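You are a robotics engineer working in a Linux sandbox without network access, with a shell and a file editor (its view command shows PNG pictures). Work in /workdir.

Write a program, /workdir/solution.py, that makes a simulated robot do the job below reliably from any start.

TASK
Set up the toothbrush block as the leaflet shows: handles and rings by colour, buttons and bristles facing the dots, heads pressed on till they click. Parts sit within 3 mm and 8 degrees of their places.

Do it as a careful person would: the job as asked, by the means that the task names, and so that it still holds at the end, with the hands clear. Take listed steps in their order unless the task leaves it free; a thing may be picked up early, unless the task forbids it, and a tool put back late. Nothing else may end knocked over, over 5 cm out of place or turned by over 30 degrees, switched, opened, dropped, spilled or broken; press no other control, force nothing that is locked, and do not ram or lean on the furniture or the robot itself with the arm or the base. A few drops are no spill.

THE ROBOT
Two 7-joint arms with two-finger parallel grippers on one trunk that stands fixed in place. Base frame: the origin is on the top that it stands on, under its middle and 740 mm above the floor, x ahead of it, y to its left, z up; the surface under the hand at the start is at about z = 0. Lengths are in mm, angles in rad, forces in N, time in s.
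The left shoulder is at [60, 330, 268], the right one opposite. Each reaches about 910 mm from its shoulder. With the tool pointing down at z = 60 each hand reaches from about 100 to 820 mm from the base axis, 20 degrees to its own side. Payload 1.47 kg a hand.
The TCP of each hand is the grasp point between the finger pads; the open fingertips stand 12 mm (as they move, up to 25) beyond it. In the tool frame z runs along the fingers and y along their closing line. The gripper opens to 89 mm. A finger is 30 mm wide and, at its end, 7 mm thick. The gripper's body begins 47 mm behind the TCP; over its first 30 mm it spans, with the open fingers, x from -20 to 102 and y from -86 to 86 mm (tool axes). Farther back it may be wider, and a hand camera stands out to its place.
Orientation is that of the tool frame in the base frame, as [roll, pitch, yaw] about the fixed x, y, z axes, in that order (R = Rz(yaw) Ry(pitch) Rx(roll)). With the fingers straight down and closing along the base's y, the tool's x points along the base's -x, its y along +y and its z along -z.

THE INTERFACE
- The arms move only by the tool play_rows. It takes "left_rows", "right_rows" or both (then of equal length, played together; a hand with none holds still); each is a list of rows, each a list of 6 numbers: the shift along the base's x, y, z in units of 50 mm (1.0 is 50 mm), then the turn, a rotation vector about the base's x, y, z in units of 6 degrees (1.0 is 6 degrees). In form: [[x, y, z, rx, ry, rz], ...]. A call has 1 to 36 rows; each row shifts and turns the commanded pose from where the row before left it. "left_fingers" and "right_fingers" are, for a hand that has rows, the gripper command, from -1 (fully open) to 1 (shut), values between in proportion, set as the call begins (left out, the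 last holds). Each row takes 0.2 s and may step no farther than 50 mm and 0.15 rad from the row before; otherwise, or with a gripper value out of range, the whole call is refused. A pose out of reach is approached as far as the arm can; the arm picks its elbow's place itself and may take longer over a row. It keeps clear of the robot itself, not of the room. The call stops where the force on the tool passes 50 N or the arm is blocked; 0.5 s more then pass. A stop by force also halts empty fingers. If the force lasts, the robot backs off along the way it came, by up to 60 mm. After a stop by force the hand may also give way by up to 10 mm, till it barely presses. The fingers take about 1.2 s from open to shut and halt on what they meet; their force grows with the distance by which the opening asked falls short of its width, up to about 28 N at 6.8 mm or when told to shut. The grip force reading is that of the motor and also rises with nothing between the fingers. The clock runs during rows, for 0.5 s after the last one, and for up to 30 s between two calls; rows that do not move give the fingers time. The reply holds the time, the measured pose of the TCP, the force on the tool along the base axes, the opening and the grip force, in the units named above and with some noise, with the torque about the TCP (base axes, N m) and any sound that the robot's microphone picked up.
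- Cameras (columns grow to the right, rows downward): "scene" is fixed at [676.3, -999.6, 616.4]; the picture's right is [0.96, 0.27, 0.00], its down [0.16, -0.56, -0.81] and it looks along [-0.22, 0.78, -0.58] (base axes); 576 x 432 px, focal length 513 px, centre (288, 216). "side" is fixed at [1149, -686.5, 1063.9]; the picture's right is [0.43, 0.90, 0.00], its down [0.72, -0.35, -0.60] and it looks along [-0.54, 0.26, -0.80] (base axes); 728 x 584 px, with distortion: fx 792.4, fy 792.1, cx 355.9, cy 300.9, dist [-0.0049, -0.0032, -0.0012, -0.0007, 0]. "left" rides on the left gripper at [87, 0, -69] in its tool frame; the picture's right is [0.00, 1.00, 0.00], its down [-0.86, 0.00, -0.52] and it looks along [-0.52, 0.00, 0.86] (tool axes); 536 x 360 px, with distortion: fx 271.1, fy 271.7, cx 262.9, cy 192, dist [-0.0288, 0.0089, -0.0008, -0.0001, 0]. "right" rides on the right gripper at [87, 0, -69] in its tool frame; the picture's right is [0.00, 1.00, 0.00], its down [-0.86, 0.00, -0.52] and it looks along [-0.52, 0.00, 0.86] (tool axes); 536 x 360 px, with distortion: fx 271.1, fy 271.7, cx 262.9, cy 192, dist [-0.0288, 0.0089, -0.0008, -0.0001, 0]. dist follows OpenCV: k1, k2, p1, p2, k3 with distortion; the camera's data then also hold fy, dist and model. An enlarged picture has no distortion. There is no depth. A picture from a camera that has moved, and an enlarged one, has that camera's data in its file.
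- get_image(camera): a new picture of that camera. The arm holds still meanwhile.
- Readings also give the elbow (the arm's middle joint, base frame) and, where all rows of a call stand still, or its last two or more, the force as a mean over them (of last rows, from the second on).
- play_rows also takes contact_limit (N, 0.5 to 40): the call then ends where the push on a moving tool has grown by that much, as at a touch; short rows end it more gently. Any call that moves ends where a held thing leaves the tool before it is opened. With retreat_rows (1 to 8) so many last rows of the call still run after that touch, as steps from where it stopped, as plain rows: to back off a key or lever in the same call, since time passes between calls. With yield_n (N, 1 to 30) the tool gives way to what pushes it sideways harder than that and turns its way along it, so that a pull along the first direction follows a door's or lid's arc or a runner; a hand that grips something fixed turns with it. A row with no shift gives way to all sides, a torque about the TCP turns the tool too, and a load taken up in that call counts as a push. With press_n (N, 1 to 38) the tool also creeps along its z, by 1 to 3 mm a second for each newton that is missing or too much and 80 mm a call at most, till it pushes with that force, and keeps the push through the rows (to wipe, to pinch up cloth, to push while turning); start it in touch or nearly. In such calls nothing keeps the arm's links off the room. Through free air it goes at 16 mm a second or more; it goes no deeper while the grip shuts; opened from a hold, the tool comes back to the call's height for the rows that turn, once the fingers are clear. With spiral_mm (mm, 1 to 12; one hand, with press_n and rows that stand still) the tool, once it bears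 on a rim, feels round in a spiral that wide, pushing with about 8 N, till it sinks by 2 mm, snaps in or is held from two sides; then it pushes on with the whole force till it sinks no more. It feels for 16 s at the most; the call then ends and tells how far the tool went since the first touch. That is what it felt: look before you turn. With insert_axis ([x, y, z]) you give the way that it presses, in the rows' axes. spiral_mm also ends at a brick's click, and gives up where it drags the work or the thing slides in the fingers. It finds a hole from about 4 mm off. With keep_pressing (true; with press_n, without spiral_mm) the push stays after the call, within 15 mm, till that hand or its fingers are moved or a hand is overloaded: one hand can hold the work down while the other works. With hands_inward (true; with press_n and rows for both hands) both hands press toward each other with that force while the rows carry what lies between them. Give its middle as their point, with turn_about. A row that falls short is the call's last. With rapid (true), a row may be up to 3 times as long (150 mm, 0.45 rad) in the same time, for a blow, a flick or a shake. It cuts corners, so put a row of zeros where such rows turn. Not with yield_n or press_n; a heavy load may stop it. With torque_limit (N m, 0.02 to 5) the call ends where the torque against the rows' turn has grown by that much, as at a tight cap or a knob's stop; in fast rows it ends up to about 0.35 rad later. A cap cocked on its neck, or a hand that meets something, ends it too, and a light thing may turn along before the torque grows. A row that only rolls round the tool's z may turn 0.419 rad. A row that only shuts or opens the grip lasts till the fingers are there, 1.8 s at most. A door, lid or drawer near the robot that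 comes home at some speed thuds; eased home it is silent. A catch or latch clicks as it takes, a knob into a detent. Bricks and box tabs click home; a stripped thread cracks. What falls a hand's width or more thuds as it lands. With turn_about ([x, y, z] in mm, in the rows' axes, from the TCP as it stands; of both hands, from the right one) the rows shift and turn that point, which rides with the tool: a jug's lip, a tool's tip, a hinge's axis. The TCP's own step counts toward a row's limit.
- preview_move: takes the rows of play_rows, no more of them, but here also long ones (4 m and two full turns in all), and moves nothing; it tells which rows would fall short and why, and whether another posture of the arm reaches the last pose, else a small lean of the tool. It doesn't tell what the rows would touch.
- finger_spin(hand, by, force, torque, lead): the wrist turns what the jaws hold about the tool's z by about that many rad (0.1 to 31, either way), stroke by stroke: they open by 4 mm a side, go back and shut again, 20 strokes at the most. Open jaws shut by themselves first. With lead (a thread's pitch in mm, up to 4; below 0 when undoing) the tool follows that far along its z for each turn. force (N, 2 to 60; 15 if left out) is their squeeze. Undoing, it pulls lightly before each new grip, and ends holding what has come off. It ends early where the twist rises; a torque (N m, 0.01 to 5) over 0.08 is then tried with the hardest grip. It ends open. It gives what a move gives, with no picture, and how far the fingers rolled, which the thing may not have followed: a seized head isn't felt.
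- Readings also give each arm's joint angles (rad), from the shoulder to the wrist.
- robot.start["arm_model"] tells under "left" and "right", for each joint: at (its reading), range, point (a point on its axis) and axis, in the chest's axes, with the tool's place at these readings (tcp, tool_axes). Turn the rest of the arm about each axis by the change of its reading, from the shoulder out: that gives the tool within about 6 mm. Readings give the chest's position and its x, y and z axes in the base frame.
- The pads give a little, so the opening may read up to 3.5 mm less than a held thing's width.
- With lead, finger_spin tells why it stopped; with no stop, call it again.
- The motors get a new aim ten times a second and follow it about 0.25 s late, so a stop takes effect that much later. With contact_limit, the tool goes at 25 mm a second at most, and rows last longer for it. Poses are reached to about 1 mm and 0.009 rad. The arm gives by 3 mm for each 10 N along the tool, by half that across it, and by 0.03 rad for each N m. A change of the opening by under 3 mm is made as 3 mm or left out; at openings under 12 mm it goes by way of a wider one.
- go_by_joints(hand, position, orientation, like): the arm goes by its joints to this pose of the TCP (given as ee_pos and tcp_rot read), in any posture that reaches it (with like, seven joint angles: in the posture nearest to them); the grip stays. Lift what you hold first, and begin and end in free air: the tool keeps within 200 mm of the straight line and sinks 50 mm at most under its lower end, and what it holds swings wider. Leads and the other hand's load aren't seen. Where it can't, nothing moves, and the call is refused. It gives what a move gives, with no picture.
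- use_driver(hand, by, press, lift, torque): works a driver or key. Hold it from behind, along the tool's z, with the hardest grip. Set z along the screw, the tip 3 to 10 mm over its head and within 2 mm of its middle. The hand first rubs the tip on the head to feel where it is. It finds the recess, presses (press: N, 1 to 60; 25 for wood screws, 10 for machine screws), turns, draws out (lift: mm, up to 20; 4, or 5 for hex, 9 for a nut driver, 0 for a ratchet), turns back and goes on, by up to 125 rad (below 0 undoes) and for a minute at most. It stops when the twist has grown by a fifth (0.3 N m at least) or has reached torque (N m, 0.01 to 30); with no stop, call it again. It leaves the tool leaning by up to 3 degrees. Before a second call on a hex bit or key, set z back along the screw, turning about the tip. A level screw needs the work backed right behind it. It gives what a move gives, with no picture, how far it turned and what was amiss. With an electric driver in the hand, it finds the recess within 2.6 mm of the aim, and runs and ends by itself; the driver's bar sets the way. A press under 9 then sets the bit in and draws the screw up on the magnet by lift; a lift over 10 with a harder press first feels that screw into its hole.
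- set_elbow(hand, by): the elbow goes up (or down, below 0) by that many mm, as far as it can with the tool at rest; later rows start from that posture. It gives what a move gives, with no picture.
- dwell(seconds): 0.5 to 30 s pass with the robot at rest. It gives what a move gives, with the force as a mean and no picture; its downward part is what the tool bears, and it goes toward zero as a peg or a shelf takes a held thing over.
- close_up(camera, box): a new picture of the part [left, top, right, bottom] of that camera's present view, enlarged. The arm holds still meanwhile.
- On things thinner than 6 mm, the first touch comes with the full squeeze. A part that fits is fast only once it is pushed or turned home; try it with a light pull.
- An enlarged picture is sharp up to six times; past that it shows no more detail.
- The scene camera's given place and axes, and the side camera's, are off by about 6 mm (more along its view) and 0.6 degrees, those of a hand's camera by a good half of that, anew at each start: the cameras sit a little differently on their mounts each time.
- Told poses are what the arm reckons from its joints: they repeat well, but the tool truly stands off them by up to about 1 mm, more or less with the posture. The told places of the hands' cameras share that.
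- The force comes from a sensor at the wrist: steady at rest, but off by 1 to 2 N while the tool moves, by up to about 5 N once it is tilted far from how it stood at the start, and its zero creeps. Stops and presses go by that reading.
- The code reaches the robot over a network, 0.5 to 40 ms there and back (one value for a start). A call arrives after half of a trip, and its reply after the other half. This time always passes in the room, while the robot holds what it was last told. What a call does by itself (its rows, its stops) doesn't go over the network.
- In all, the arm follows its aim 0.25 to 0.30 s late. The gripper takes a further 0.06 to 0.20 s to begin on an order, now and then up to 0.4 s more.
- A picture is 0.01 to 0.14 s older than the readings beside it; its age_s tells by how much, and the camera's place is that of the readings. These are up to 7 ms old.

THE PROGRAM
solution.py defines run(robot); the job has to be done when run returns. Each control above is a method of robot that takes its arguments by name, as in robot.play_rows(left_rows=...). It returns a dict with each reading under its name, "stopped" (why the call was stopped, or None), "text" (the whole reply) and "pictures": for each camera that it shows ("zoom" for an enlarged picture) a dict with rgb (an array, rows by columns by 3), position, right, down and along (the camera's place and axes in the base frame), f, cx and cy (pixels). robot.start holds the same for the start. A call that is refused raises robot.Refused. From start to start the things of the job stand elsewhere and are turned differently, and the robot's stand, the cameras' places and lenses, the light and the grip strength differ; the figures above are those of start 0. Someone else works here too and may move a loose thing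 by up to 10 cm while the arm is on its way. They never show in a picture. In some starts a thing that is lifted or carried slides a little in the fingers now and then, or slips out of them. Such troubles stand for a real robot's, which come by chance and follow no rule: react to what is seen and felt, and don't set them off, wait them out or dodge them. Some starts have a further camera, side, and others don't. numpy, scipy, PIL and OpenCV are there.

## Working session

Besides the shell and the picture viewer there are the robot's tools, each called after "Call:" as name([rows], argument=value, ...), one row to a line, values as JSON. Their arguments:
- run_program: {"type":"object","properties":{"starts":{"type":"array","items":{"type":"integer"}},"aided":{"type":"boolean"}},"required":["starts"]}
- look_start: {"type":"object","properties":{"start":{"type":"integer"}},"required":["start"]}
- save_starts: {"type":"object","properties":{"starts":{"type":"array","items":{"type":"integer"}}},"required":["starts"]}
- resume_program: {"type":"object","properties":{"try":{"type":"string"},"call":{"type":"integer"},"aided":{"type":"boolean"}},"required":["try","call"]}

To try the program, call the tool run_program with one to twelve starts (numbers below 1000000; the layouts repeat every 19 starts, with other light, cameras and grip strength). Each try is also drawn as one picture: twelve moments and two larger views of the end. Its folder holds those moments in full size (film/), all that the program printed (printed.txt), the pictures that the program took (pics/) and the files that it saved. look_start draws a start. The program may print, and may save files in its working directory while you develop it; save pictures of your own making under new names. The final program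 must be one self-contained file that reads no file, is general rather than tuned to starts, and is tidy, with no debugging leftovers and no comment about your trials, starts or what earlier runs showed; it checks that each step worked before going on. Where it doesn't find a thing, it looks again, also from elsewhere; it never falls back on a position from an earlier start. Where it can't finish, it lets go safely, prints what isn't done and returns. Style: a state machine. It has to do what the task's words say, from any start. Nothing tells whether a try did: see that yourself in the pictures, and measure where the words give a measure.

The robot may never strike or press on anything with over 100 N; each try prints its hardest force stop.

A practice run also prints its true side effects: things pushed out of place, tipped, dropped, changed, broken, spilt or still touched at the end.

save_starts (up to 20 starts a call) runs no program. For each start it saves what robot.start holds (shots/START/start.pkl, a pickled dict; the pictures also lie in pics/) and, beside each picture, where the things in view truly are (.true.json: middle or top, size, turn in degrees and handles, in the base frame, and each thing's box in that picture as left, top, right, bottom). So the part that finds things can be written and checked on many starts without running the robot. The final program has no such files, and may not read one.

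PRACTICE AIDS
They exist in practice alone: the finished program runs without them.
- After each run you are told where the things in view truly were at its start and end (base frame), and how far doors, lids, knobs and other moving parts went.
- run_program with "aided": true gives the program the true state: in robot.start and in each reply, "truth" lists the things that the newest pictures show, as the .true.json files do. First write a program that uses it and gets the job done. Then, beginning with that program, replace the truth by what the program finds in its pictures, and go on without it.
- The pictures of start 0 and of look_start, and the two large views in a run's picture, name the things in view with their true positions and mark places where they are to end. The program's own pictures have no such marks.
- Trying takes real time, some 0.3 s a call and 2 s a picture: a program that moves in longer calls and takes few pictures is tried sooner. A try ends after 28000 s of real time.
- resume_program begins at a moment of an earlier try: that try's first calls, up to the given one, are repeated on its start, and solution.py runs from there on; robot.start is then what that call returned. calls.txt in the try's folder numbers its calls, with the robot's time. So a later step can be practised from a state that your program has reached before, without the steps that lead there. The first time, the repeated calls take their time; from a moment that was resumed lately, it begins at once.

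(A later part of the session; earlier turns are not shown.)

Call:
run_program(starts=[142,143,144,145,146,147,148,149,150,151,152,153])

```text
start 142: the program ran to its end; ended at 936 s after 524 calls; force stops 0; side effects: none; picture: runs/046_start142/film.png
truly, at the start (base frame, mm): toothbrush block middle [375.0, 230.0, 15.0], turned 54.0 degrees; teal toothbrush handle middle [529.0, 337.0, 79.0], turned -73.0 degrees; teal marker ring middle [100.0, 176.0, 3.0], turned 19.0 degrees; brush cover middle [248.0, 39.0, 18.0], turned 9.0 degrees; pink toothbrush handle middle [587.0, 290.0, 79.0], turned -180.0 degrees; pink marker ring middle [175.0, -58.0, 3.0], turned 104.0 degrees; brush cover middle [34.0, 141.0, 18.0], turned 110.0 degrees; rinsing beaker middle [243.0, -134.0, 43.0], turned -6.0 degrees; mint toothpaste tube middle [687.0, 353.0, 65.0], turned 71.0 degrees; brush head middle [180.0, 96.0, 44.0], turned -165.0 degrees; brush head middle [144.0, 60.0, 44.0], turned -100.0 degrees; leaflet middle [629.0, 35.0, 133.0], turned -141.0 degrees
truly, at the end (base frame, mm): toothbrush block middle [375.0, 230.0, 15.0], turned 54.0 degrees; teal toothbrush handle middle [317.0, 150.0, 86.0], turned 54.0 degrees; teal marker ring middle [316.0, 150.0, 142.0], turned 121.0 degrees; brush cover middle [316.0, 151.0, 199.0], turned 83.0 degrees; pink toothbrush handle middle [354.0, 201.0, 86.0], turned 54.0 degrees; pink marker ring middle [354.0, 201.0, 142.0], turned 169.0 degrees; brush cover middle [353.0, 202.0, 198.0], turned -66.0 degrees; rinsing beaker middle [427.0, 301.0, 50.0], turned 118.0 degrees; mint toothpaste tube middle [388.0, 248.0, 72.0], turned -126.0 degrees; brush head middle [355.0, 201.0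, 179.0], turned 54.0 degrees; brush head middle [317.0, 150.0, 179.0], turned 55.0 degrees; leaflet middle [629.0, 35.0, 133.0], turned -141.0 degrees
The block is set up.

start 143: the program ran to its end; ended at 984 s after 561 calls; force stops 0; side effects: none; picture: runs/046_start143/film.png
truly, at the start (base frame, mm): toothbrush block middle [397.0, -308.0, 15.0], turned -3.0 degrees; teal toothbrush handle middle [194.0, -132.0, 79.0], turned -44.0 degrees; teal marker ring middle [577.0, -473.0, 13.0], turned -41.0 degrees; brush cover middle [526.0, -551.0, 18.0], turned 57.0 degrees; pink toothbrush handle middle [103.0, -102.0, 79.0], turned -89.0 degrees; pink marker ring middle [584.0, -625.0, 3.0], turned -52.0 degrees; brush cover middle [789.0, -516.0, 18.0], turned 98.0 degrees; rinsing beaker middle [692.0, -497.0, 43.0], turned 35.0 degrees; mint toothpaste tube middle [396.0, -77.0, 65.0], turned -98.0 degrees; brush head middle [505.0, -421.0, 44.0], turned -75.0 degrees; brush head middle [541.0, -457.0, 44.0], turned -10.0 degrees; leaflet middle [612.0, -60.0, 133.0], turned -50.0 degrees
truly, at the end (base frame, mm): toothbrush block middle [397.0, -308.0, 15.0], turned -3.0 degrees; teal toothbrush handle middle [299.0, -304.0, 86.0], turned -2.0 degrees; teal marker ring middle [300.0, -304.0, 142.0], turned 47.0 degrees; brush cover middle [361.0, -307.0, 198.0], turned 83.0 degrees; pink toothbrush handle middle [361.0, -307.0, 86.0], turned -5.0 degrees; pink marker ring middle [362.0, -306.0, 142.0], turned -5.0 degrees; brush cover middle [299.0, -304.0, 199.0], turned 145.0 degrees; rinsing beaker middle [486.0, -312.0, 50.0], turned 43.0 degrees; mint toothpaste tube middle [418.0, -309.0, 72.0], turned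 178.0 degrees; brush head middle [299.0, -305.0, 179.0], turned -3.0 degrees; brush head middle [361.0, -308.0, 179.0], turned -5.0 degrees; leaflet middle [612.0, -60.0, 133.0], turned -50.0 degrees
The block is set up.

start 144: the program ran to its end; ended at 1032 s after 574 calls; force stops 0; side effects: none; picture: runs/046_start144/film.png
truly, at the start (base frame, mm): toothbrush block middle [287.0, -203.0, 15.0], turned 152.0 degrees; teal toothbrush handle middle [187.0, 9.0, 79.0], turned -38.0 degrees; teal marker ring middle [460.0, -378.0, 3.0], turned 173.0 degrees; brush cover middle [665.0, -324.0, 18.0], turned 59.0 degrees; pink toothbrush handle middle [95.0, -15.0, 79.0], turned -82.0 degrees; pink marker ring middle [368.0, -532.0, 3.0], turned -34.0 degrees; brush cover middle [492.0, -211.0, 18.0], turned -147.0 degrees; rinsing beaker middle [265.0, -455.0, 43.0], turned 56.0 degrees; mint toothpaste tube middle [125.0, 122.0, 65.0], turned -117.0 degrees; brush head middle [399.0, -385.0, 44.0], turned -75.0 degrees; brush head middle [435.0, -421.0, 44.0], turned -10.0 degrees; leaflet middle [510.0, -30.0, 133.0], turned -46.0 degrees
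truly, at the end (base frame, mm): toothbrush block middle [287.0, -203.0, 15.0], turned 152.0 degrees; teal toothbrush handle middle [374.0, -249.0, 86.0], turned 151.0 degrees; teal marker ring middle [374.0, -250.0, 142.0], turned -49.0 degrees; brush cover middle [319.0, -221.0, 198.0], turned 51.0 degrees; pink toothbrush handle middle [319.0, -220.0, 86.0], turned 152.0 degrees; pink marker ring middle [319.0, -220.0, 142.0], turned 17.0 degrees; brush cover middle [374.0, -250.0, 198.0], turned -33.0 degrees; rinsing beaker middle [208.0, -162.0, 50.0], turned -125.0 degrees; mint toothpaste tube middle [267.0, -193.0, 72.0], turned -28.0 degrees; brush head middle [319.0, -220.0, 179.0], turned 153.0 degrees; brush head middle [374.0, -249.0, 179.0], turned 154.0 degrees; leaflet middle [510.0, -30.0, 133.0], turned -46.0 degrees
The block is set up.

start 145: the program ran to its end; ended at 1067 s after 557 calls; force stops 0; side effects: none; picture: runs/046_start145/film.png
truly, at the start (base frame, mm): toothbrush block middle [352.0, -176.0, 15.0], turned -110.0 degrees; teal toothbrush handle middle [177.0, -137.0, 79.0], turned -28.0 degrees; teal marker ring middle [391.0, -420.0, 3.0], turned 25.0 degrees; brush cover middle [552.0, -240.0, 18.0], turned -154.0 degrees; pink toothbrush handle middle [125.0, 20.0, 79.0], turned -84.0 degrees; pink marker ring middle [598.0, -481.0, 13.0], turned -154.0 degrees; brush cover middle [285.0, -352.0, 18.0], turned -150.0 degrees; rinsing beaker middle [757.0, -433.0, 43.0], turned 54.0 degrees; mint toothpaste tube middle [112.0, -50.0, 65.0], turned -50.0 degrees; brush head middle [470.0, -385.0, 44.0], turned -75.0 degrees; brush head middle [506.0, -421.0, 44.0], turned -10.0 degrees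; leaflet middle [584.0, 14.0, 133.0], turned -47.0 degrees
truly, at the end (base frame, mm): toothbrush block middle [352.0, -176.0, 15.0], turned -110.0 degrees; teal toothbrush handle middle [387.0, -84.0, 86.0], turned -111.0 degrees; teal marker ring middle [387.0, -84.0, 142.0], turned 9.0 degrees; brush cover middle [387.0, -84.0, 198.0], turned -125.0 degrees; pink toothbrush handle middle [365.0, -142.0, 86.0], turned -111.0 degrees; pink marker ring middle [366.0, -142.0, 142.0], turned -154.0 degrees; brush cover middle [366.0, -142.0, 198.0], turned -91.0 degrees; rinsing beaker middle [322.0, -260.0, 50.0], turned 164.0 degrees; mint toothpaste tube middle [345.0, -197.0, 72.0], turned -109.0 degrees; brush head middle [365.0, -142.0, 179.0], turned -112.0 degrees; brush head middle [386.0, -84.0, 179.0], turned -110.0 degrees; leaflet middle [584.0, 14.0, 133.0], turned -47.0 degrees
The block is set up.

start 146: the program ran to its end; ended at 955 s after 537 calls; force stops 0; side effects: none; picture: runs/046_start146/film.png
truly, at the start (base frame, mm): toothbrush block middle [332.0, -217.0, 15.0], turned -44.0 degrees; teal toothbrush handle middle [175.0, -222.0, 79.0], turned -37.0 degrees; teal marker ring middle [417.0, -376.0, 3.0], turned -29.0 degrees; brush cover middle [656.0, -600.0, 18.0], turned -93.0 degrees; pink toothbrush handle middle [288.0, -10.0, 79.0], turned -84.0 degrees; pink marker ring middle [640.0, -481.0, 3.0], turned 90.0 degrees; brush cover middle [429.0, -98.0, 18.0], turned -43.0 degrees; rinsing beaker middle [666.0, -277.0, 43.0], turned -46.0 degrees; mint toothpaste tube middle [213.0, 92.0, 65.0], turned -175.0 degrees; brush head middle [469.0, -386.0, 44.0], turned -75.0 degrees; brush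 head middle [505.0, -422.0, 44.0], turned -10.0 degrees; leaflet middle [571.0, 19.0, 133.0], turned -45.0 degrees
truly, at the end (base frame, mm): toothbrush block middle [332.0, -217.0, 15.0], turned -44.0 degrees; teal toothbrush handle middle [262.0, -149.0, 86.0], turned -42.0 degrees; teal marker ring middle [262.0, -150.0, 142.0], turned 47.0 degrees; brush cover middle [306.0, -192.0, 199.0], turned -87.0 degrees; pink toothbrush handle middle [306.0, -192.0, 86.0], turned -46.0 degrees; pink marker ring middle [305.0, -192.0, 142.0], turned 135.0 degrees; brush cover middle [262.0, -149.0, 198.0], turned -54.0 degrees; rinsing beaker middle [395.0, -279.0, 50.0], turned -91.0 degrees; mint toothpaste tube middle [347.0, -233.0, 72.0], turned 136.0 degrees; brush head middle [306.0, -193.0, 180.0], turned -46.0 degrees; brush head middle [261.0, -150.0, 179.0], turned -41.0 degrees; leaflet middle [571.0, 19.0, 133.0], turned -45.0 degrees
PLACE: the pink ring is not where it was expected
The block is set up.

start 147: the program ran to its end; ended at 1029 s after 570 calls; force stops 0; side effects: none; picture: runs/046_start147/film.png
truly, at the start (base frame, mm): toothbrush block middle [322.0, -157.0, 15.0], turned -164.0 degrees; teal toothbrush handle middle [275.0, -23.0, 79.0], turned -44.0 degrees; teal marker ring middle [415.0, -467.0, 3.0], turned 106.0 degrees; brush cover middle [523.0, -550.0, 18.0], turned 69.0 degrees; pink toothbrush handle middle [159.0, -4.0, 79.0], turned -45.0 degrees; pink marker ring middle [559.0, -502.0, 13.0], turned -48.0 degrees; brush cover middle [483.0, -249.0, 18.0], turned -171.0 degrees; rinsing beaker middle [548.0, -319.0, 43.0], turned 64.0 degrees; mint toothpaste tube middle [63.0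, -219.0, 65.0], turned -154.0 degrees; brush head middle [470.0, -385.0, 44.0], turned -75.0 degrees; brush head middle [506.0, -421.0, 44.0], turned -10.0 degrees; leaflet middle [621.0, -31.0, 133.0], turned -41.0 degrees
truly, at the end (base frame, mm): toothbrush block middle [322.0, -157.0, 15.0], turned -164.0 degrees; teal toothbrush handle middle [415.0, -131.0, 86.0], turned -163.0 degrees; teal marker ring middle [415.0, -131.0, 142.0], turned 139.0 degrees; brush cover middle [357.0, -148.0, 198.0], turned 132.0 degrees; pink toothbrush handle middle [357.0, -147.0, 86.0], turned -165.0 degrees; pink marker ring middle [357.0, -147.0, 142.0], turned -55.0 degrees; brush cover middle [416.0, -131.0, 198.0], turned 123.0 degrees; rinsing beaker middle [237.0, -181.0, 50.0], turned -132.0 degrees; mint toothpaste tube middle [301.0, -163.0, 72.0], turned -163.0 degrees; brush head middle [357.0, -146.0, 179.0], turned -165.0 degrees; brush head middle [415.0, -130.0, 179.0], turned -165.0 degrees; leaflet middle [621.0, -31.0, 133.0], turned -41.0 degrees
The block is set up.

start 148: the program ran to its end; ended at 1064 s after 558 calls; force stops 0; side effects: none; picture: runs/046_start148/film.png
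truly, at the start (base frame, mm): toothbrush block middle [412.0, 294.0, 15.0], turned 125.0 degrees; teal toothbrush handle middle [430.0, 418.0, 79.0], turned -101.0 degrees; brush cover middle [208.0, 302.0, 18.0], turned -57.0 degrees; pink toothbrush handle middle [440.0, 489.0, 79.0], turned -163.0 degrees; pink marker ring middle [27.0, 109.0, 3.0], turned 75.0 degrees; brush cover middle [149.0, -57.0, 18.0], turned 103.0 degrees; rinsing beaker middle [189.0, -122.0, 43.0], turned 38.0 degrees; mint toothpaste tube middle [611.0, 323.0, 65.0], turned 116.0 degrees; brush head middle [180.0, 96.0, 44.0], turned -165.0 degrees; brush head middle [144.0, 60.0, 44.0], turned -100.0 degrees; leaflet middle [574.0, 18.0, 133.0], turned -122.0 degrees
truly, at the end (base frame, mm): toothbrush block middle [412.0, 294.0, 15.0], turned 125.0 degrees; teal toothbrush handle middle [469.0, 214.0, 86.0], turned 127.0 degrees; teal marker ring middle [468.0, 214.0, 142.0], turned -170.0 degrees; brush cover middle [469.0, 214.0, 198.0], turned -60.0 degrees; pink toothbrush handle middle [433.0, 264.0, 86.0], turned 125.0 degrees; pink marker ring middle [432.0, 264.0, 142.0], turned 38.0 degrees; brush cover middle [433.0, 263.0, 198.0], turned 153.0 degrees; rinsing beaker middle [361.0, 365.0, 50.0], turned -128.0 degrees; mint toothpaste tube middle [398.0, 312.0, 72.0], turned 125.0 degrees; brush head middle [433.0, 264.0, 179.0], turned 127.0 degrees; brush head middle [469.0, 215.0, 179.0], turned 126.0 degrees; leaflet middle [574.0, 18.0, 133.0], turned -122.0 degrees
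The block is set up.

start 149: the program ran to its end; ended at 956 s after 552 calls; force stops 0; side effects: none; picture: runs/046_start149/film.png
truly, at the start (base frame, mm): toothbrush block middle [428.0, -243.0, 15.0], turned -47.0 degrees; teal toothbrush handle middle [229.0, -249.0, 79.0], turned -48.0 degrees; teal marker ring middle [480.0, -523.0, 3.0], turned -93.0 degrees; brush cover middle [271.0, -345.0, 18.0], turned -2.0 degrees; pink toothbrush handle middle [142.0, -156.0, 79.0], turned -49.0 degrees; pink marker ring middle [710.0, -592.0, 3.0], turned 67.0 degrees; brush cover middle [520.0, -218.0, 18.0], turned -56.0 degrees; rinsing beaker middle [646.0, -432.0, 43.0], turned 24.0 degrees; mint toothpaste tube middle [248.0, -41.0, 65.0], turned -173.0 degrees; brush head middle [505.0, -421.0, 44.0], turned -75.0 degrees; brush head middle [541.0, -457.0, 44.0], turned -10.0 degrees; leaflet middle [670.0, -97.0, 133.0], turned -55.0 degrees
truly, at the end (base frame, mm): toothbrush block middle [428.0, -243.0, 15.0], turned -47.0 degrees; teal toothbrush handle middle [362.0, -171.0, 86.0], turned -46.0 degrees; teal marker ring middle [362.0, -171.0, 142.0], turned -61.0 degrees; brush cover middle [405.0, -216.0, 198.0], turned -20.0 degrees; pink toothbrush handle middle [404.0, -217.0, 86.0], turned -47.0 degrees; pink marker ring middle [404.0, -217.0, 142.0], turned -129.0 degrees; brush cover middle [362.0, -171.0, 198.0], turned -45.0 degrees; rinsing beaker middle [489.0, -308.0, 50.0], turned -14.0 degrees; mint toothpaste tube middle [442.0, -259.0, 72.0], turned 133.0 degrees; brush head middle [404.0, -217.0, 179.0], turned -47.0 degrees; brush head middle [361.0, -172.0, 179.0], turned -48.0 degrees;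 leaflet middle [670.0, -97.0, 133.0], turned -55.0 degrees
PICK: the teal brush's cover is not where it was expected
The block is set up.

start 150: the program ran to its end; ended at 1002 s after 578 calls; force stops 0; side effects: none; picture: runs/046_start150/film.png
truly, at the start (base frame, mm): toothbrush block middle [328.0, -269.0, 15.0], turned 29.0 degrees; teal toothbrush handle middle [142.0, -245.0, 79.0], turned -51.0 degrees; teal marker ring middle [446.0, -533.0, 3.0], turned 9.0 degrees; brush cover middle [397.0, -453.0, 18.0], turned -9.0 degrees; pink toothbrush handle middle [174.0, -91.0, 79.0], turned -74.0 degrees; pink marker ring middle [671.0, -509.0, 3.0], turned 47.0 degrees; brush cover middle [647.0, -243.0, 18.0], turned 27.0 degrees; rinsing beaker middle [738.0, -397.0, 43.0], turned -173.0 degrees; mint toothpaste tube middle [92.0, 71.0, 65.0], turned -126.0 degrees; brush head middle [470.0, -456.0, 44.0], turned -75.0 degrees; brush head middle [506.0, -492.0, 44.0], turned -10.0 degrees; leaflet middle [507.0, -23.0, 133.0], turned -36.0 degrees
truly, at the end (base frame, mm): toothbrush block middle [328.0, -269.0, 15.0], turned 29.0 degrees; teal toothbrush handle middle [243.0, -317.0, 86.0], turned 29.0 degrees; teal marker ring middle [243.0, -317.0, 142.0], turned 128.0 degrees; brush cover middle [242.0, -316.0, 198.0], turned 5.0 degrees; pink toothbrush handle middle [296.0, -287.0, 86.0], turned 29.0 degrees; pink marker ring middle [297.0, -287.0, 142.0], turned 75.0 degrees; brush cover middle [296.0, -287.0, 198.0], turned 94.0 degrees; rinsing beaker middle [405.0, -225.0, 50.0], turned -25.0 degrees; mint toothpaste tube middle [347.0, -259.0, 72.0], turned -150.0 degrees; brush head middle [297.0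, -288.0, 179.0], turned 29.0 degrees; brush head middle [243.0, -318.0, 179.0], turned 31.0 degrees; leaflet middle [507.0, -23.0, 133.0], turned -36.0 degrees
The block is set up.

start 151: the program ran to its end; ended at 930 s after 515 calls; force stops 0; side effects: none; picture: runs/046_start151/film.png
truly, at the start (base frame, mm): toothbrush block middle [290.0, -219.0, 15.0], turned 4.0 degrees; teal toothbrush handle middle [259.0, 21.0, 79.0], turned -6.0 degrees; teal marker ring middle [556.0, -318.0, 3.0], turned -80.0 degrees; brush cover middle [424.0, -503.0, 18.0], turned 169.0 degrees; pink toothbrush handle middle [87.0, -134.0, 79.0], turned -46.0 degrees; pink marker ring middle [655.0, -511.0, 3.0], turned -124.0 degrees; brush cover middle [689.0, -318.0, 18.0], turned 107.0 degrees; rinsing beaker middle [486.0, -609.0, 43.0], turned -170.0 degrees; mint toothpaste tube middle [126.0, 23.0, 65.0], turned 143.0 degrees; brush head middle [434.0, -350.0, 44.0], turned -75.0 degrees; brush head middle [470.0, -386.0, 44.0], turned -10.0 degrees; leaflet middle [552.0, -84.0, 133.0], turned -44.0 degrees
truly, at the end (base frame, mm): toothbrush block middle [290.0, -219.0, 15.0], turned 4.0 degrees; teal toothbrush handle middle [192.0, -226.0, 86.0], turned 3.0 degrees; teal marker ring middle [193.0, -226.0, 142.0], turned -35.0 degrees; brush cover middle [192.0, -226.0, 198.0], turned -127.0 degrees; pink toothbrush handle middle [253.0, -221.0, 86.0], turned 4.0 degrees; pink marker ring middle [254.0, -221.0, 142.0], turned -72.0 degrees; brush cover middle [253.0, -221.0, 198.0], turned 172.0 degrees; rinsing beaker middle [378.0, -212.0, 50.0], turned -136.0 degrees; mint toothpaste tube middle [311.0, -217.0, 72.0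], turned 4.0 degrees; brush head middle [253.0, -222.0, 179.0], turned 7.0 degrees; brush head middle [192.0, -227.0, 179.0], turned 3.0 degrees; leaflet middle [552.0, -84.0, 133.0], turned -44.0 degrees
The block is set up.

start 152: the program ran to its end; ended at 945 s after 522 calls; force stops 0; side effects: none; picture: runs/046_start152/film.png
truly, at the start (base frame, mm): toothbrush block middle [425.0, -259.0, 15.0], turned -46.0 degrees; teal toothbrush handle middle [275.0, -232.0, 79.0], turned -19.0 degrees; teal marker ring middle [673.0, -488.0, 3.0], turned -168.0 degrees; brush cover middle [617.0, -299.0, 18.0], turned -72.0 degrees; pink toothbrush handle middle [178.0, -194.0, 79.0], turned -92.0 degrees; pink marker ring middle [703.0, -530.0, 3.0], turned 134.0 degrees; brush cover middle [749.0, -458.0, 18.0], turned 25.0 degrees; rinsing beaker middle [318.0, -379.0, 43.0], turned -4.0 degrees; mint toothpaste tube middle [442.0, -113.0, 65.0], turned -166.0 degrees; brush head middle [505.0, -421.0, 44.0], turned -75.0 degrees; brush head middle [541.0, -457.0, 44.0], turned -10.0 degrees; leaflet middle [599.0, -26.0, 133.0], turned -46.0 degrees
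truly, at the end (base frame, mm): toothbrush block middle [425.0, -259.0, 15.0], turned -46.0 degrees; teal toothbrush handle middle [357.0, -188.0, 86.0], turned -45.0 degrees; teal marker ring middle [357.0, -189.0, 142.0], turned -100.0 degrees; brush cover middle [357.0, -188.0, 198.0], turned -78.0 degrees; pink toothbrush handle middle [400.0, -234.0, 86.0], turned -47.0 degrees; pink marker ring middle [400.0, -234.0, 142.0], turned 170.0 degrees; brush cover middle [400.0, -234.0, 198.0], turned 8.0 degrees; rinsing beaker middle [487.0, -323.0, 50.0], turned -40.0 degrees; mint toothpaste tube middle [440.0, -275.0, 72.0], turned 134.0 degrees; brush head middle [356.0, -189.0, 179.0], turned -46.0 degrees; brush head middle [400.0, -235.0, 179.0], turned -48.0 degrees; leaflet middle [599.0, -26.0, 133.0], turned -46.0 degrees
The block is set up.

start 153: the program ran to its end; ended at 6527 s after 2050 calls; force stops 0; side effects: none; picture: runs/046_start153/film.png
truly, at the start (base frame, mm): toothbrush block middle [262.0, 82.0, 15.0], turned -129.0 degrees; teal toothbrush handle middle [165.0, 242.0, 79.0], turned -33.0 degrees; teal marker ring middle [83.0, -179.0, 3.0], turned -155.0 degrees; brush cover middle [390.0, -181.0, 18.0], turned -14.0 degrees; pink toothbrush handle middle [308.0, 378.0, 79.0], turned -91.0 degrees; pink marker ring middle [143.0, -188.0, 3.0], turned 36.0 degrees; brush cover middle [243.0, -425.0, 18.0], turned -105.0 degrees; rinsing beaker middle [310.0, -330.0, 43.0], turned -100.0 degrees; mint toothpaste tube middle [259.0, 316.0, 65.0], turned 90.0 degrees; brush head middle [209.0, -155.0, 44.0], turned -120.0 degrees; brush head middle [209.0, -206.0, 44.0], turned -55.0 degrees;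 leaflet middle [558.0, 59.0, 133.0], turned -92.0 degrees
truly, at the end (base frame, mm): toothbrush block middle [262.0, 82.0, 15.0], turned -129.0 degrees; teal toothbrush handle middle [324.0, 159.0, 86.0], turned -129.0 degrees; teal marker ring middle [323.0, 159.0, 142.0], turned 117.0 degrees; brush cover middle [324.0, 159.0, 198.0], turned -4.0 degrees; pink toothbrush handle middle [284.0, 110.0, 86.0], turned -129.0 degrees; pink marker ring middle [284.0, 109.0, 142.0], turned -23.0 degrees; brush cover middle [243.0, -425.0, 18.0], turned -105.0 degrees; rinsing beaker middle [310.0, -330.0, 43.0], turned -100.0 degrees; mint toothpaste tube middle [259.0, 316.0, 65.0], turned 90.0 degrees; brush head middle [284.0, 110.0, 179.0], turned -129.0 degrees; brush head middle [323.0, 159.0, 179.0], turned -129.0 degrees
MEASURE: the teal brush's cover is not where it was expected
MEASURE: the teal brush's head is not where it was expected
SURVEY: not found: teal brush's head
MEASURE: the teal brush's head is not where it was expected
SURVEY: not found: teal brush's head
MEASURE: the teal brush's head is not where it was expected
SURVEY: not found: teal brush's head
Not done: teal brush's head, teal brush's cover, pink brush's cover, tube, beaker
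```

```bash
cd /workdir; cp solution.py solution_046.py; cp -r src src_046; ls runs/046_start153 runs/046_start153/pics | head -20; ls runs/046_start153/pics | wc -l; grep -n "fingers" runs/046_start153/calls.txt | cut -c1-120 | sed -n 20,50p
```

```text
runs/046_start153:
calls.txt
film
film.png
pics
printed.txt
solution.py

runs/046_start153/pics:
000_left.json
000_left.png
000_right.json
000_right.png
000_scene.json
000_scene.png
000_side.json
000_side.png
003_scene.json
003_scene.png
004_side.json
2564
```

```bash
cd /workdir && cat src/e_eyes.py
```

```text
# --------------------------------------------------------------------------- looking

def in_sight(tools, points, blockers, opening):
    """Which of the points (m, 3) a hand's camera sees from each tool pose (n, 4, 4)."""
    local = (points - tools[:, None, :3, 3]) @ tools[:, :3, :3]
    x, y, z = np.moveaxis(apply(inverse(LENS), local), -1, 0)
    seen = (np.abs(x) < 0.88 * z) & (np.abs(y) < 0.56 * z)
    for solid in finger_solids(opening):
        seen &= ~solid.hides(LENS[:3, 3], local)
    for solid in blockers:
        rows, columns = np.nonzero(seen)
        seen[rows, columns] = ~solid.hides((tools @ LENS)[rows, :3, 3], points[columns])
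    return seen


class Eyes:
    """Takes the hands' cameras to where they see the things, and measures the things."""

    def __init__(self, robot, room):
        self.robot, self.room = robot, room

    def fixed(self):
        cameras = [camera for camera in self.robot.start["pictures"] if camera not in HANDS]
        return [View(self.robot.get_image(camera=camera)["pictures"][camera]) for camera in cameras]

    def wide(self, arm):
        time.sleep(0.3)
        return View(self.robot.get_image(camera=arm.name)["pictures"][arm.name], arm.mount, arm.opening)

    def zoom(self, arm, points, margin):
        """An enlarged picture of the points, with a margin in mm round them."""
        picture = self.robot.start["pictures"][arm.name]
        size = np.array(picture["rgb"].shape[1::-1])
        seen = apply(inverse(arm.pose @ LENS @ arm.mount), points)
        rays = np.vstack([(seen[:, :2] + side) / np.maximum(seen[:, 2:], 20) for side in (-margin, margin)])
        pixels = np.clip(picture["f"] * rays + (picture["cx"], picture["cy"]), 0, size)
        half = size / 2 * np.clip((np.ptp(pixels, axis=0) / size).max(), 1 / 6, 0.95)
        middle = np.clip((pixels.min(0) + pixels.max(0)) / 2, half, size - half)
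        time.sleep(0.3)
        reply = self.robot.close_up(camera=arm.name, box=np.hstack([middle - half, middle + half]).tolist())
        return View(reply["pictures"]["zoom"], arm.mount, arm.opening)

    def face(self, arm, thing, earlier=(), toward=(), elevation=55 * DEG):
        """Takes a camera to where it sees a thing, from another side than the earlier views or from a given one."""
        middle, tools, costs = thing.middle(), [], []
        sides = np.array([azimuth_of(view.eye - middle) for view in earlier])
        for azimuth, steep, height, aside in itertools.product(
                np.arange(0, 360, 15) * DEG, np.array([33, 45, 56, 68]) * DEG, (280, 350, 430), (0, -0.55, 0.55)):
            eye = middle + (height - middle[2]) * (UP + np.array([np.cos(azimuth), np.sin(azimuth), 0]) / np.tan(steep))
            tool = tool_down(azimuth + aside)
            tools.append(shifted(tool, eye - apply(tool, LENS[:3, 3])))
            costs.append(length(eye - middle) / 200 + 1.5 * abs(steep - elevation) + 0.5 * abs(aside)
                         + 3 * min((wrapped(azimuth - side) ** 2 for side in toward), default=0)
                         + np.sum(np.maximum(2.0 - np.abs(wrapped(azimuth - sides)), 0) ** 2))
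        tools, solids = np.array(tools), self.room.solids(arm, [thing, arm.load])
        costs = np.array(costs) + 6 * (1 - in_sight(tools, thing.corners(), solids, arm.opening).mean(1))
        self.go_to_cheapest(arm, *self.room.stations(arm, tools), costs)

    def go_to_cheapest(self, arm, postures, usable, costs):
        costs = costs + 0.1 * length(postures - arm.joints)
        self.room.travel(arm, *postures[usable][np.argsort(costs[usable])][:8])

    def calibrate(self, arm, block):
        """Finds how a hand's camera sits on its mount, from views of the block from several sides."""
        views, blockers = [], self.room.solids(arm, [block])
        for _ in range(4):
            self.face(arm, block, views, elevation=68 * DEG)
            views.append(self.zoom(arm, block.corners(), 15 if views else 45))
            seen = fit(block, block.pose, views[-1:], blockers, reach=35, slacks=(4, 3, 2))
            if seen.painted < 0.45:
                raise Lost(block)
            block.pose = seen.pose
        poses = [fit(block, block.pose, [view], blockers, ANY_WAY, reach=20, slacks=(3, 2, 1.4, 1, 0.7, 0.5)).pose
                 for view in views]
        lines = [Outline(block, pose, view, blockers, 60) for pose, view in zip(poses, views)]

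        def misses(values):
            found = [values[:6] / (40, 40, 40, 0.07, 0.07, 0.07)]
            for pose, line in zip(poses, lines):
                line.view.pose = line.view.told @ frame(values[:3], values[3:6])
                points = apply(upright(*values[6:8], 0, values[8]) @ inverse(pose), line.points)
                found.append((line.view.project(points) - line.pixels).ravel() / line.scale / 30)
            return np.hstack(found)

        best = least_squares(misses, [*np.zeros(6), *block.pose[:2, 3], yaw_of(block.pose)], x_scale="jac")
        if np.sqrt(np.mean(best.fun[6:] ** 2)) * 30 > 1.2:
            raise Setback("the views of the block do not agree")
        arm.mount, arm.calibrated = frame(best.x[:3], best.x[3:6]), True
        block.pose = upright(*best.x[6:8], 0, best.x[8])

    def spot_large(self, thing, views):
        """Finds the leaflet or the block in whole pictures."""
        stances = [pose for pose in standing(thing.kind) if thing.kind is BLOCK or pose[0, 1] > -0.2]
        blockers = [solid for other in self.room.things for solid in other.solids()]
        fits = [fit(thing, pose, [view], reach=12, slacks=(6, 4, 3, 2))
                for view in views for _, pose in search(thing, view, stances, blockers)]
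        fits = [seen for seen in fits if seen.share > 0.45 and seen.worth > 1.36]
        if fits:
            thing.pose = max(fits, key=lambda seen: seen.worth + 0.5 * seen.share).pose

    def spot_parts(self, arm, view, alike, stances):
        """Looks for like parts in a whole picture, in each group of stances, and makes sure in enlarged ones."""
        wanted = [part for part in alike if part.pose is None]
        kind, blockers, fits = alike[0].kind, self.room.solids(arm), []
        guesses = [guess for group in stances if wanted for guess in search(alike[0], view, group, blockers, 4)]
        for _, pose in sorted(guesses, key=lambda guess: -guess[0]):
            lying = kind is RING or tilt_of(pose) > 0
            close = self.zoom(arm, apply(pose, kind.corners), 14)
            seen = recognise(alike[0], pose, [close], blockers, TIPPING if lying else ON_TABLE)
            middle = apply(seen.pose, UP * kind.height / 2)
            doubt = 0.08 * sum(length(middle - place) < 25 for part in alike for place in part.refuted)
            if seen.share > 0.6 and seen.worth - doubt > (1.38 if lying else 1.2):
                fits.append(seen)
            if sum(seen.worth > 1.55 for seen in fits) == len(wanted):
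                break
        for seen in sorted(fits, key=lambda seen: -seen.worth):
            middle = apply(seen.pose, UP * kind.height / 2)
            if wanted and all(solid.distance(middle) > 2 for solid in self.room.solids(arm)):
                wanted[0].pose = seen.pose
                self.unmask(wanted.pop(0))

    def hunt(self, arm, part):
        """Looks from three sides for a long part that may lean or be stuck near where it was lost."""
        probe, views = replace(part, pose=upright(*part.last_seen[:2, 3])), []
        for _ in range(3):
            self.face(arm, probe, views)
            views.append(self.wide(arm))
        seen = triangulate(part, probe.pose[:3, 3], views, self.room.solids(arm))
        if seen and seen.painted > 0.38 and seen.sharp > 0.43:
            part.pose = seen.pose

    def unmask(self, part):
        """What was taken for a smaller part inside this one is only a piece of it."""
        for other in self.room.things:
            if other.base and other.pose is not None and not other.done and other.kind.height < part.kind.height:
                if any(solid.distance(other.middle()) < 0 for solid in part.solids()):
                    other.pose = None

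    def spot_rack(self, arm, rack, heads):
        """The rack runs on from the two heads on its first pegs, one way or the other."""
        ends = [head.pose[:3, 3] for head in heads]
        if abs(length(ends[1] - ends[0]) - 50) < 6:
            guesses = [upright(*a[:2], 0, azimuth_of(b - a)) for a, b in (ends, ends[::-1])]
            self.face(arm, heads[0], toward=yaw_of(guesses[0]) + np.array([-0.5, 0.5]) * np.pi, elevation=68 * DEG)
            view, blockers = self.wide(arm), self.room.solids(arm)
            fits = [fit(rack, guess, [view], blockers, reach=0) for guess in guesses]
            rack.pose = max(fits, key=lambda seen: seen.sharp).pose

    def measure(self, arm, thing):
        """The pose of a part as seen from two sides or more."""
        blockers, expected, views = self.room.solids(arm, [thing]), [thing.pose], []
        flats = yaw_of(thing.pose) + np.arange(45, 360, 90) * DEG if thing.kind is TUBE else ()
        self.face(arm, thing, toward=[yaw_of(thing.pose) - np.pi / 2] if thing.kind is HANDLE else flats)
        while len(views) < 5:
            views.append(self.zoom(arm, np.vstack([thing.corners(), apply(expected[0], thing.kind.corners)]), 16))
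            seen = recognise(thing, thing.pose, views, blockers, ANY_WAY if views[1:] else TIPPING,
                             4 if views[2:] else 16, expected)
            if seen.empty:
                break
            thing.pose = seen.pose
            if len(views) > 1 and seen.weakest > 0.52 or len(views) > 2 and seen.sharp > 0.55:
                return self.seek_button(arm, thing, views, blockers) if thing.kind is HANDLE else seen.pose
            self.face(arm, thing, views, flats)
        raise Lost(thing)

    def seek_button(self, arm, handle, views, blockers):
        """Looks at a handle from further sides till one view faces its button; gives the pose that it shows."""
        sightings = [find_button(handle, view, blockers) for view in views]
        while True:
            clearness, pose = max(sightings, key=lambda sighting: sighting[0])
            if clearness > 0.72 or len(views) > 5:
                return pose
            self.face(arm, handle, views, [azimuth_of(-pose[:3, 1])] if clearness > 0.25 else (), 40 * DEG)
            views.append(self.zoom(arm, handle.corners(), 16))
            sightings.append(find_button(handle, views[-1], blockers))

    def touch_up(self, arm, thing):
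        """Corrects a thing's place from where the camera is now."""
        view = self.zoom(arm, thing.corners(), 10)
        seen = fit(thing, thing.pose, [view], self.room.solids(arm, [thing]), ON_TABLE[:2], 6)
        if seen.share > 0.4:
            if seen.empty or length(seen.pose[:3, 3] - thing.pose[:3, 3]) > 5:
                raise Lost(thing)
            thing.pose = seen.pose

    def see_load(self, arm, base, mouth, felt):
        """Finds how a held part sits in the fingers and, in the same picture, where its base is."""
        part = arm.load
        part.pose = arm.pose @ arm.load_pose
        views = [self.zoom(arm, np.array([part.pose[:3, 3], mouth, mouth - 25 * UP]), 2 * part.kind.radius)]
        if part.kind is not RING:
            views.append(self.zoom(arm, np.vstack([part.corners(), mouth]), 12))
        seen = fit_held(part, views, self.room.solids(arm, [part, base]), felt)
        tips = apply(inverse(seen.pose) @ arm.pose, UP * fingertips(arm.opening))
        if seen.sharp > 0.3 and tips[2] < part.kind.height + 5:
            part.pose, arm.load_pose = seen.pose, inverse(arm.pose) @ seen.pose
        if base:
            rings = [thing for thing in self.room.things if thing.kind is RING and thing.base is base and thing.done]
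            top = rings[0] if rings else base
            seen = fit(top, top.pose, views, self.room.solids(arm, [top, base]), ON_TABLE[:2] / 10, 4)
            if seen.share > 0.15 and seen.sharp < 0.3:
                raise Lost(top)
            if seen.share + seen.sharp > 1.05:
                top.pose, base.pose = seen.pose, shifted(base.pose, (seen.pose - base.pose)[:3, 3] * (1, 1, 0))

    def confirm(self, arm, thing):
        """Makes sure that a thing still is about where it was, from up to three sides; gives the pose seen."""
        blockers, views = self.room.solids(arm, [thing]), []
        in_view = in_sight(arm.pose[None], thing.corners(), blockers, arm.opening).mean() >= 0.5
        for _ in range(3):
            if views or not in_view or length((arm.pose @ LENS)[:3, 3] - thing.middle()) > 450:
                self.face(arm, thing, views)
            views.append(self.zoom(arm, thing.corners(), 12))
            seen = fit(thing, thing.pose, views, blockers, reach=4)
            found = seen.worth > 1.05 or len(views) > 1 and seen.weakest > 0.52
            if found and not (thing.done and length((seen.pose - thing.pose)[:3, 3]) > 2.8):
                return seen.pose
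        raise Lost(thing)

    def lookouts(self, near):
        """Goes from one place to the next that shows most of the table not yet seen; yields the arm that looks."""
        cells = grid(900, 60) + 5 * UP
        shoulders = np.array([arm.chain.shoulder for arm in self.room.arms])
        cells = cells[(cells[:, 0] > -70) & (length(cells[:, None, :2] - shoulders[:, :2]).min(1) < 800)]
        wanted = np.exp(-length(cells - near) / 250)
        for _ in range(16):
            offers = []
            tallest = max(thing.kind.height for thing in self.room.things if thing.base and thing.pose is None)
            for arm in self.room.arms:
                places = np.vstack([circle(radius, 340, count, *arm.chain.shoulder[:2])
                                    for radius, count in ((250, 10), (390, 14), (530, 18))])
                tools = np.array([shifted(tool_down(azimuth), place) for place in places[places[:, 0] > 40]
                                  for azimuth in np.arange(0, 360, 45) * DEG])
                postures, usable = self.room.stations(arm, tools)
                clear = ramp(length(cells - (tools @ LENS)[:, None, :3, 3]), 800, 520) * usable[:, None]
                for points in (cells, cells + 0.8 * tallest * UP):
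                    clear[usable] *= in_sight(tools[usable], points, self.room.solids(arm), arm.opening)
                offers.append(((clear @ wanted).max() * (1 if arm.calibrated else 0.4), arm, postures, usable, clear))
            gain, arm, postures, usable, clear = max(offers, key=lambda offer: offer[0])
            self.go_to_cheapest(arm, postures, usable, -5 * clear @ wanted / gain)
            wanted *= 1 - 0.85 * clear[np.argmin(length(postures - arm.joints))]
            yield arm
```

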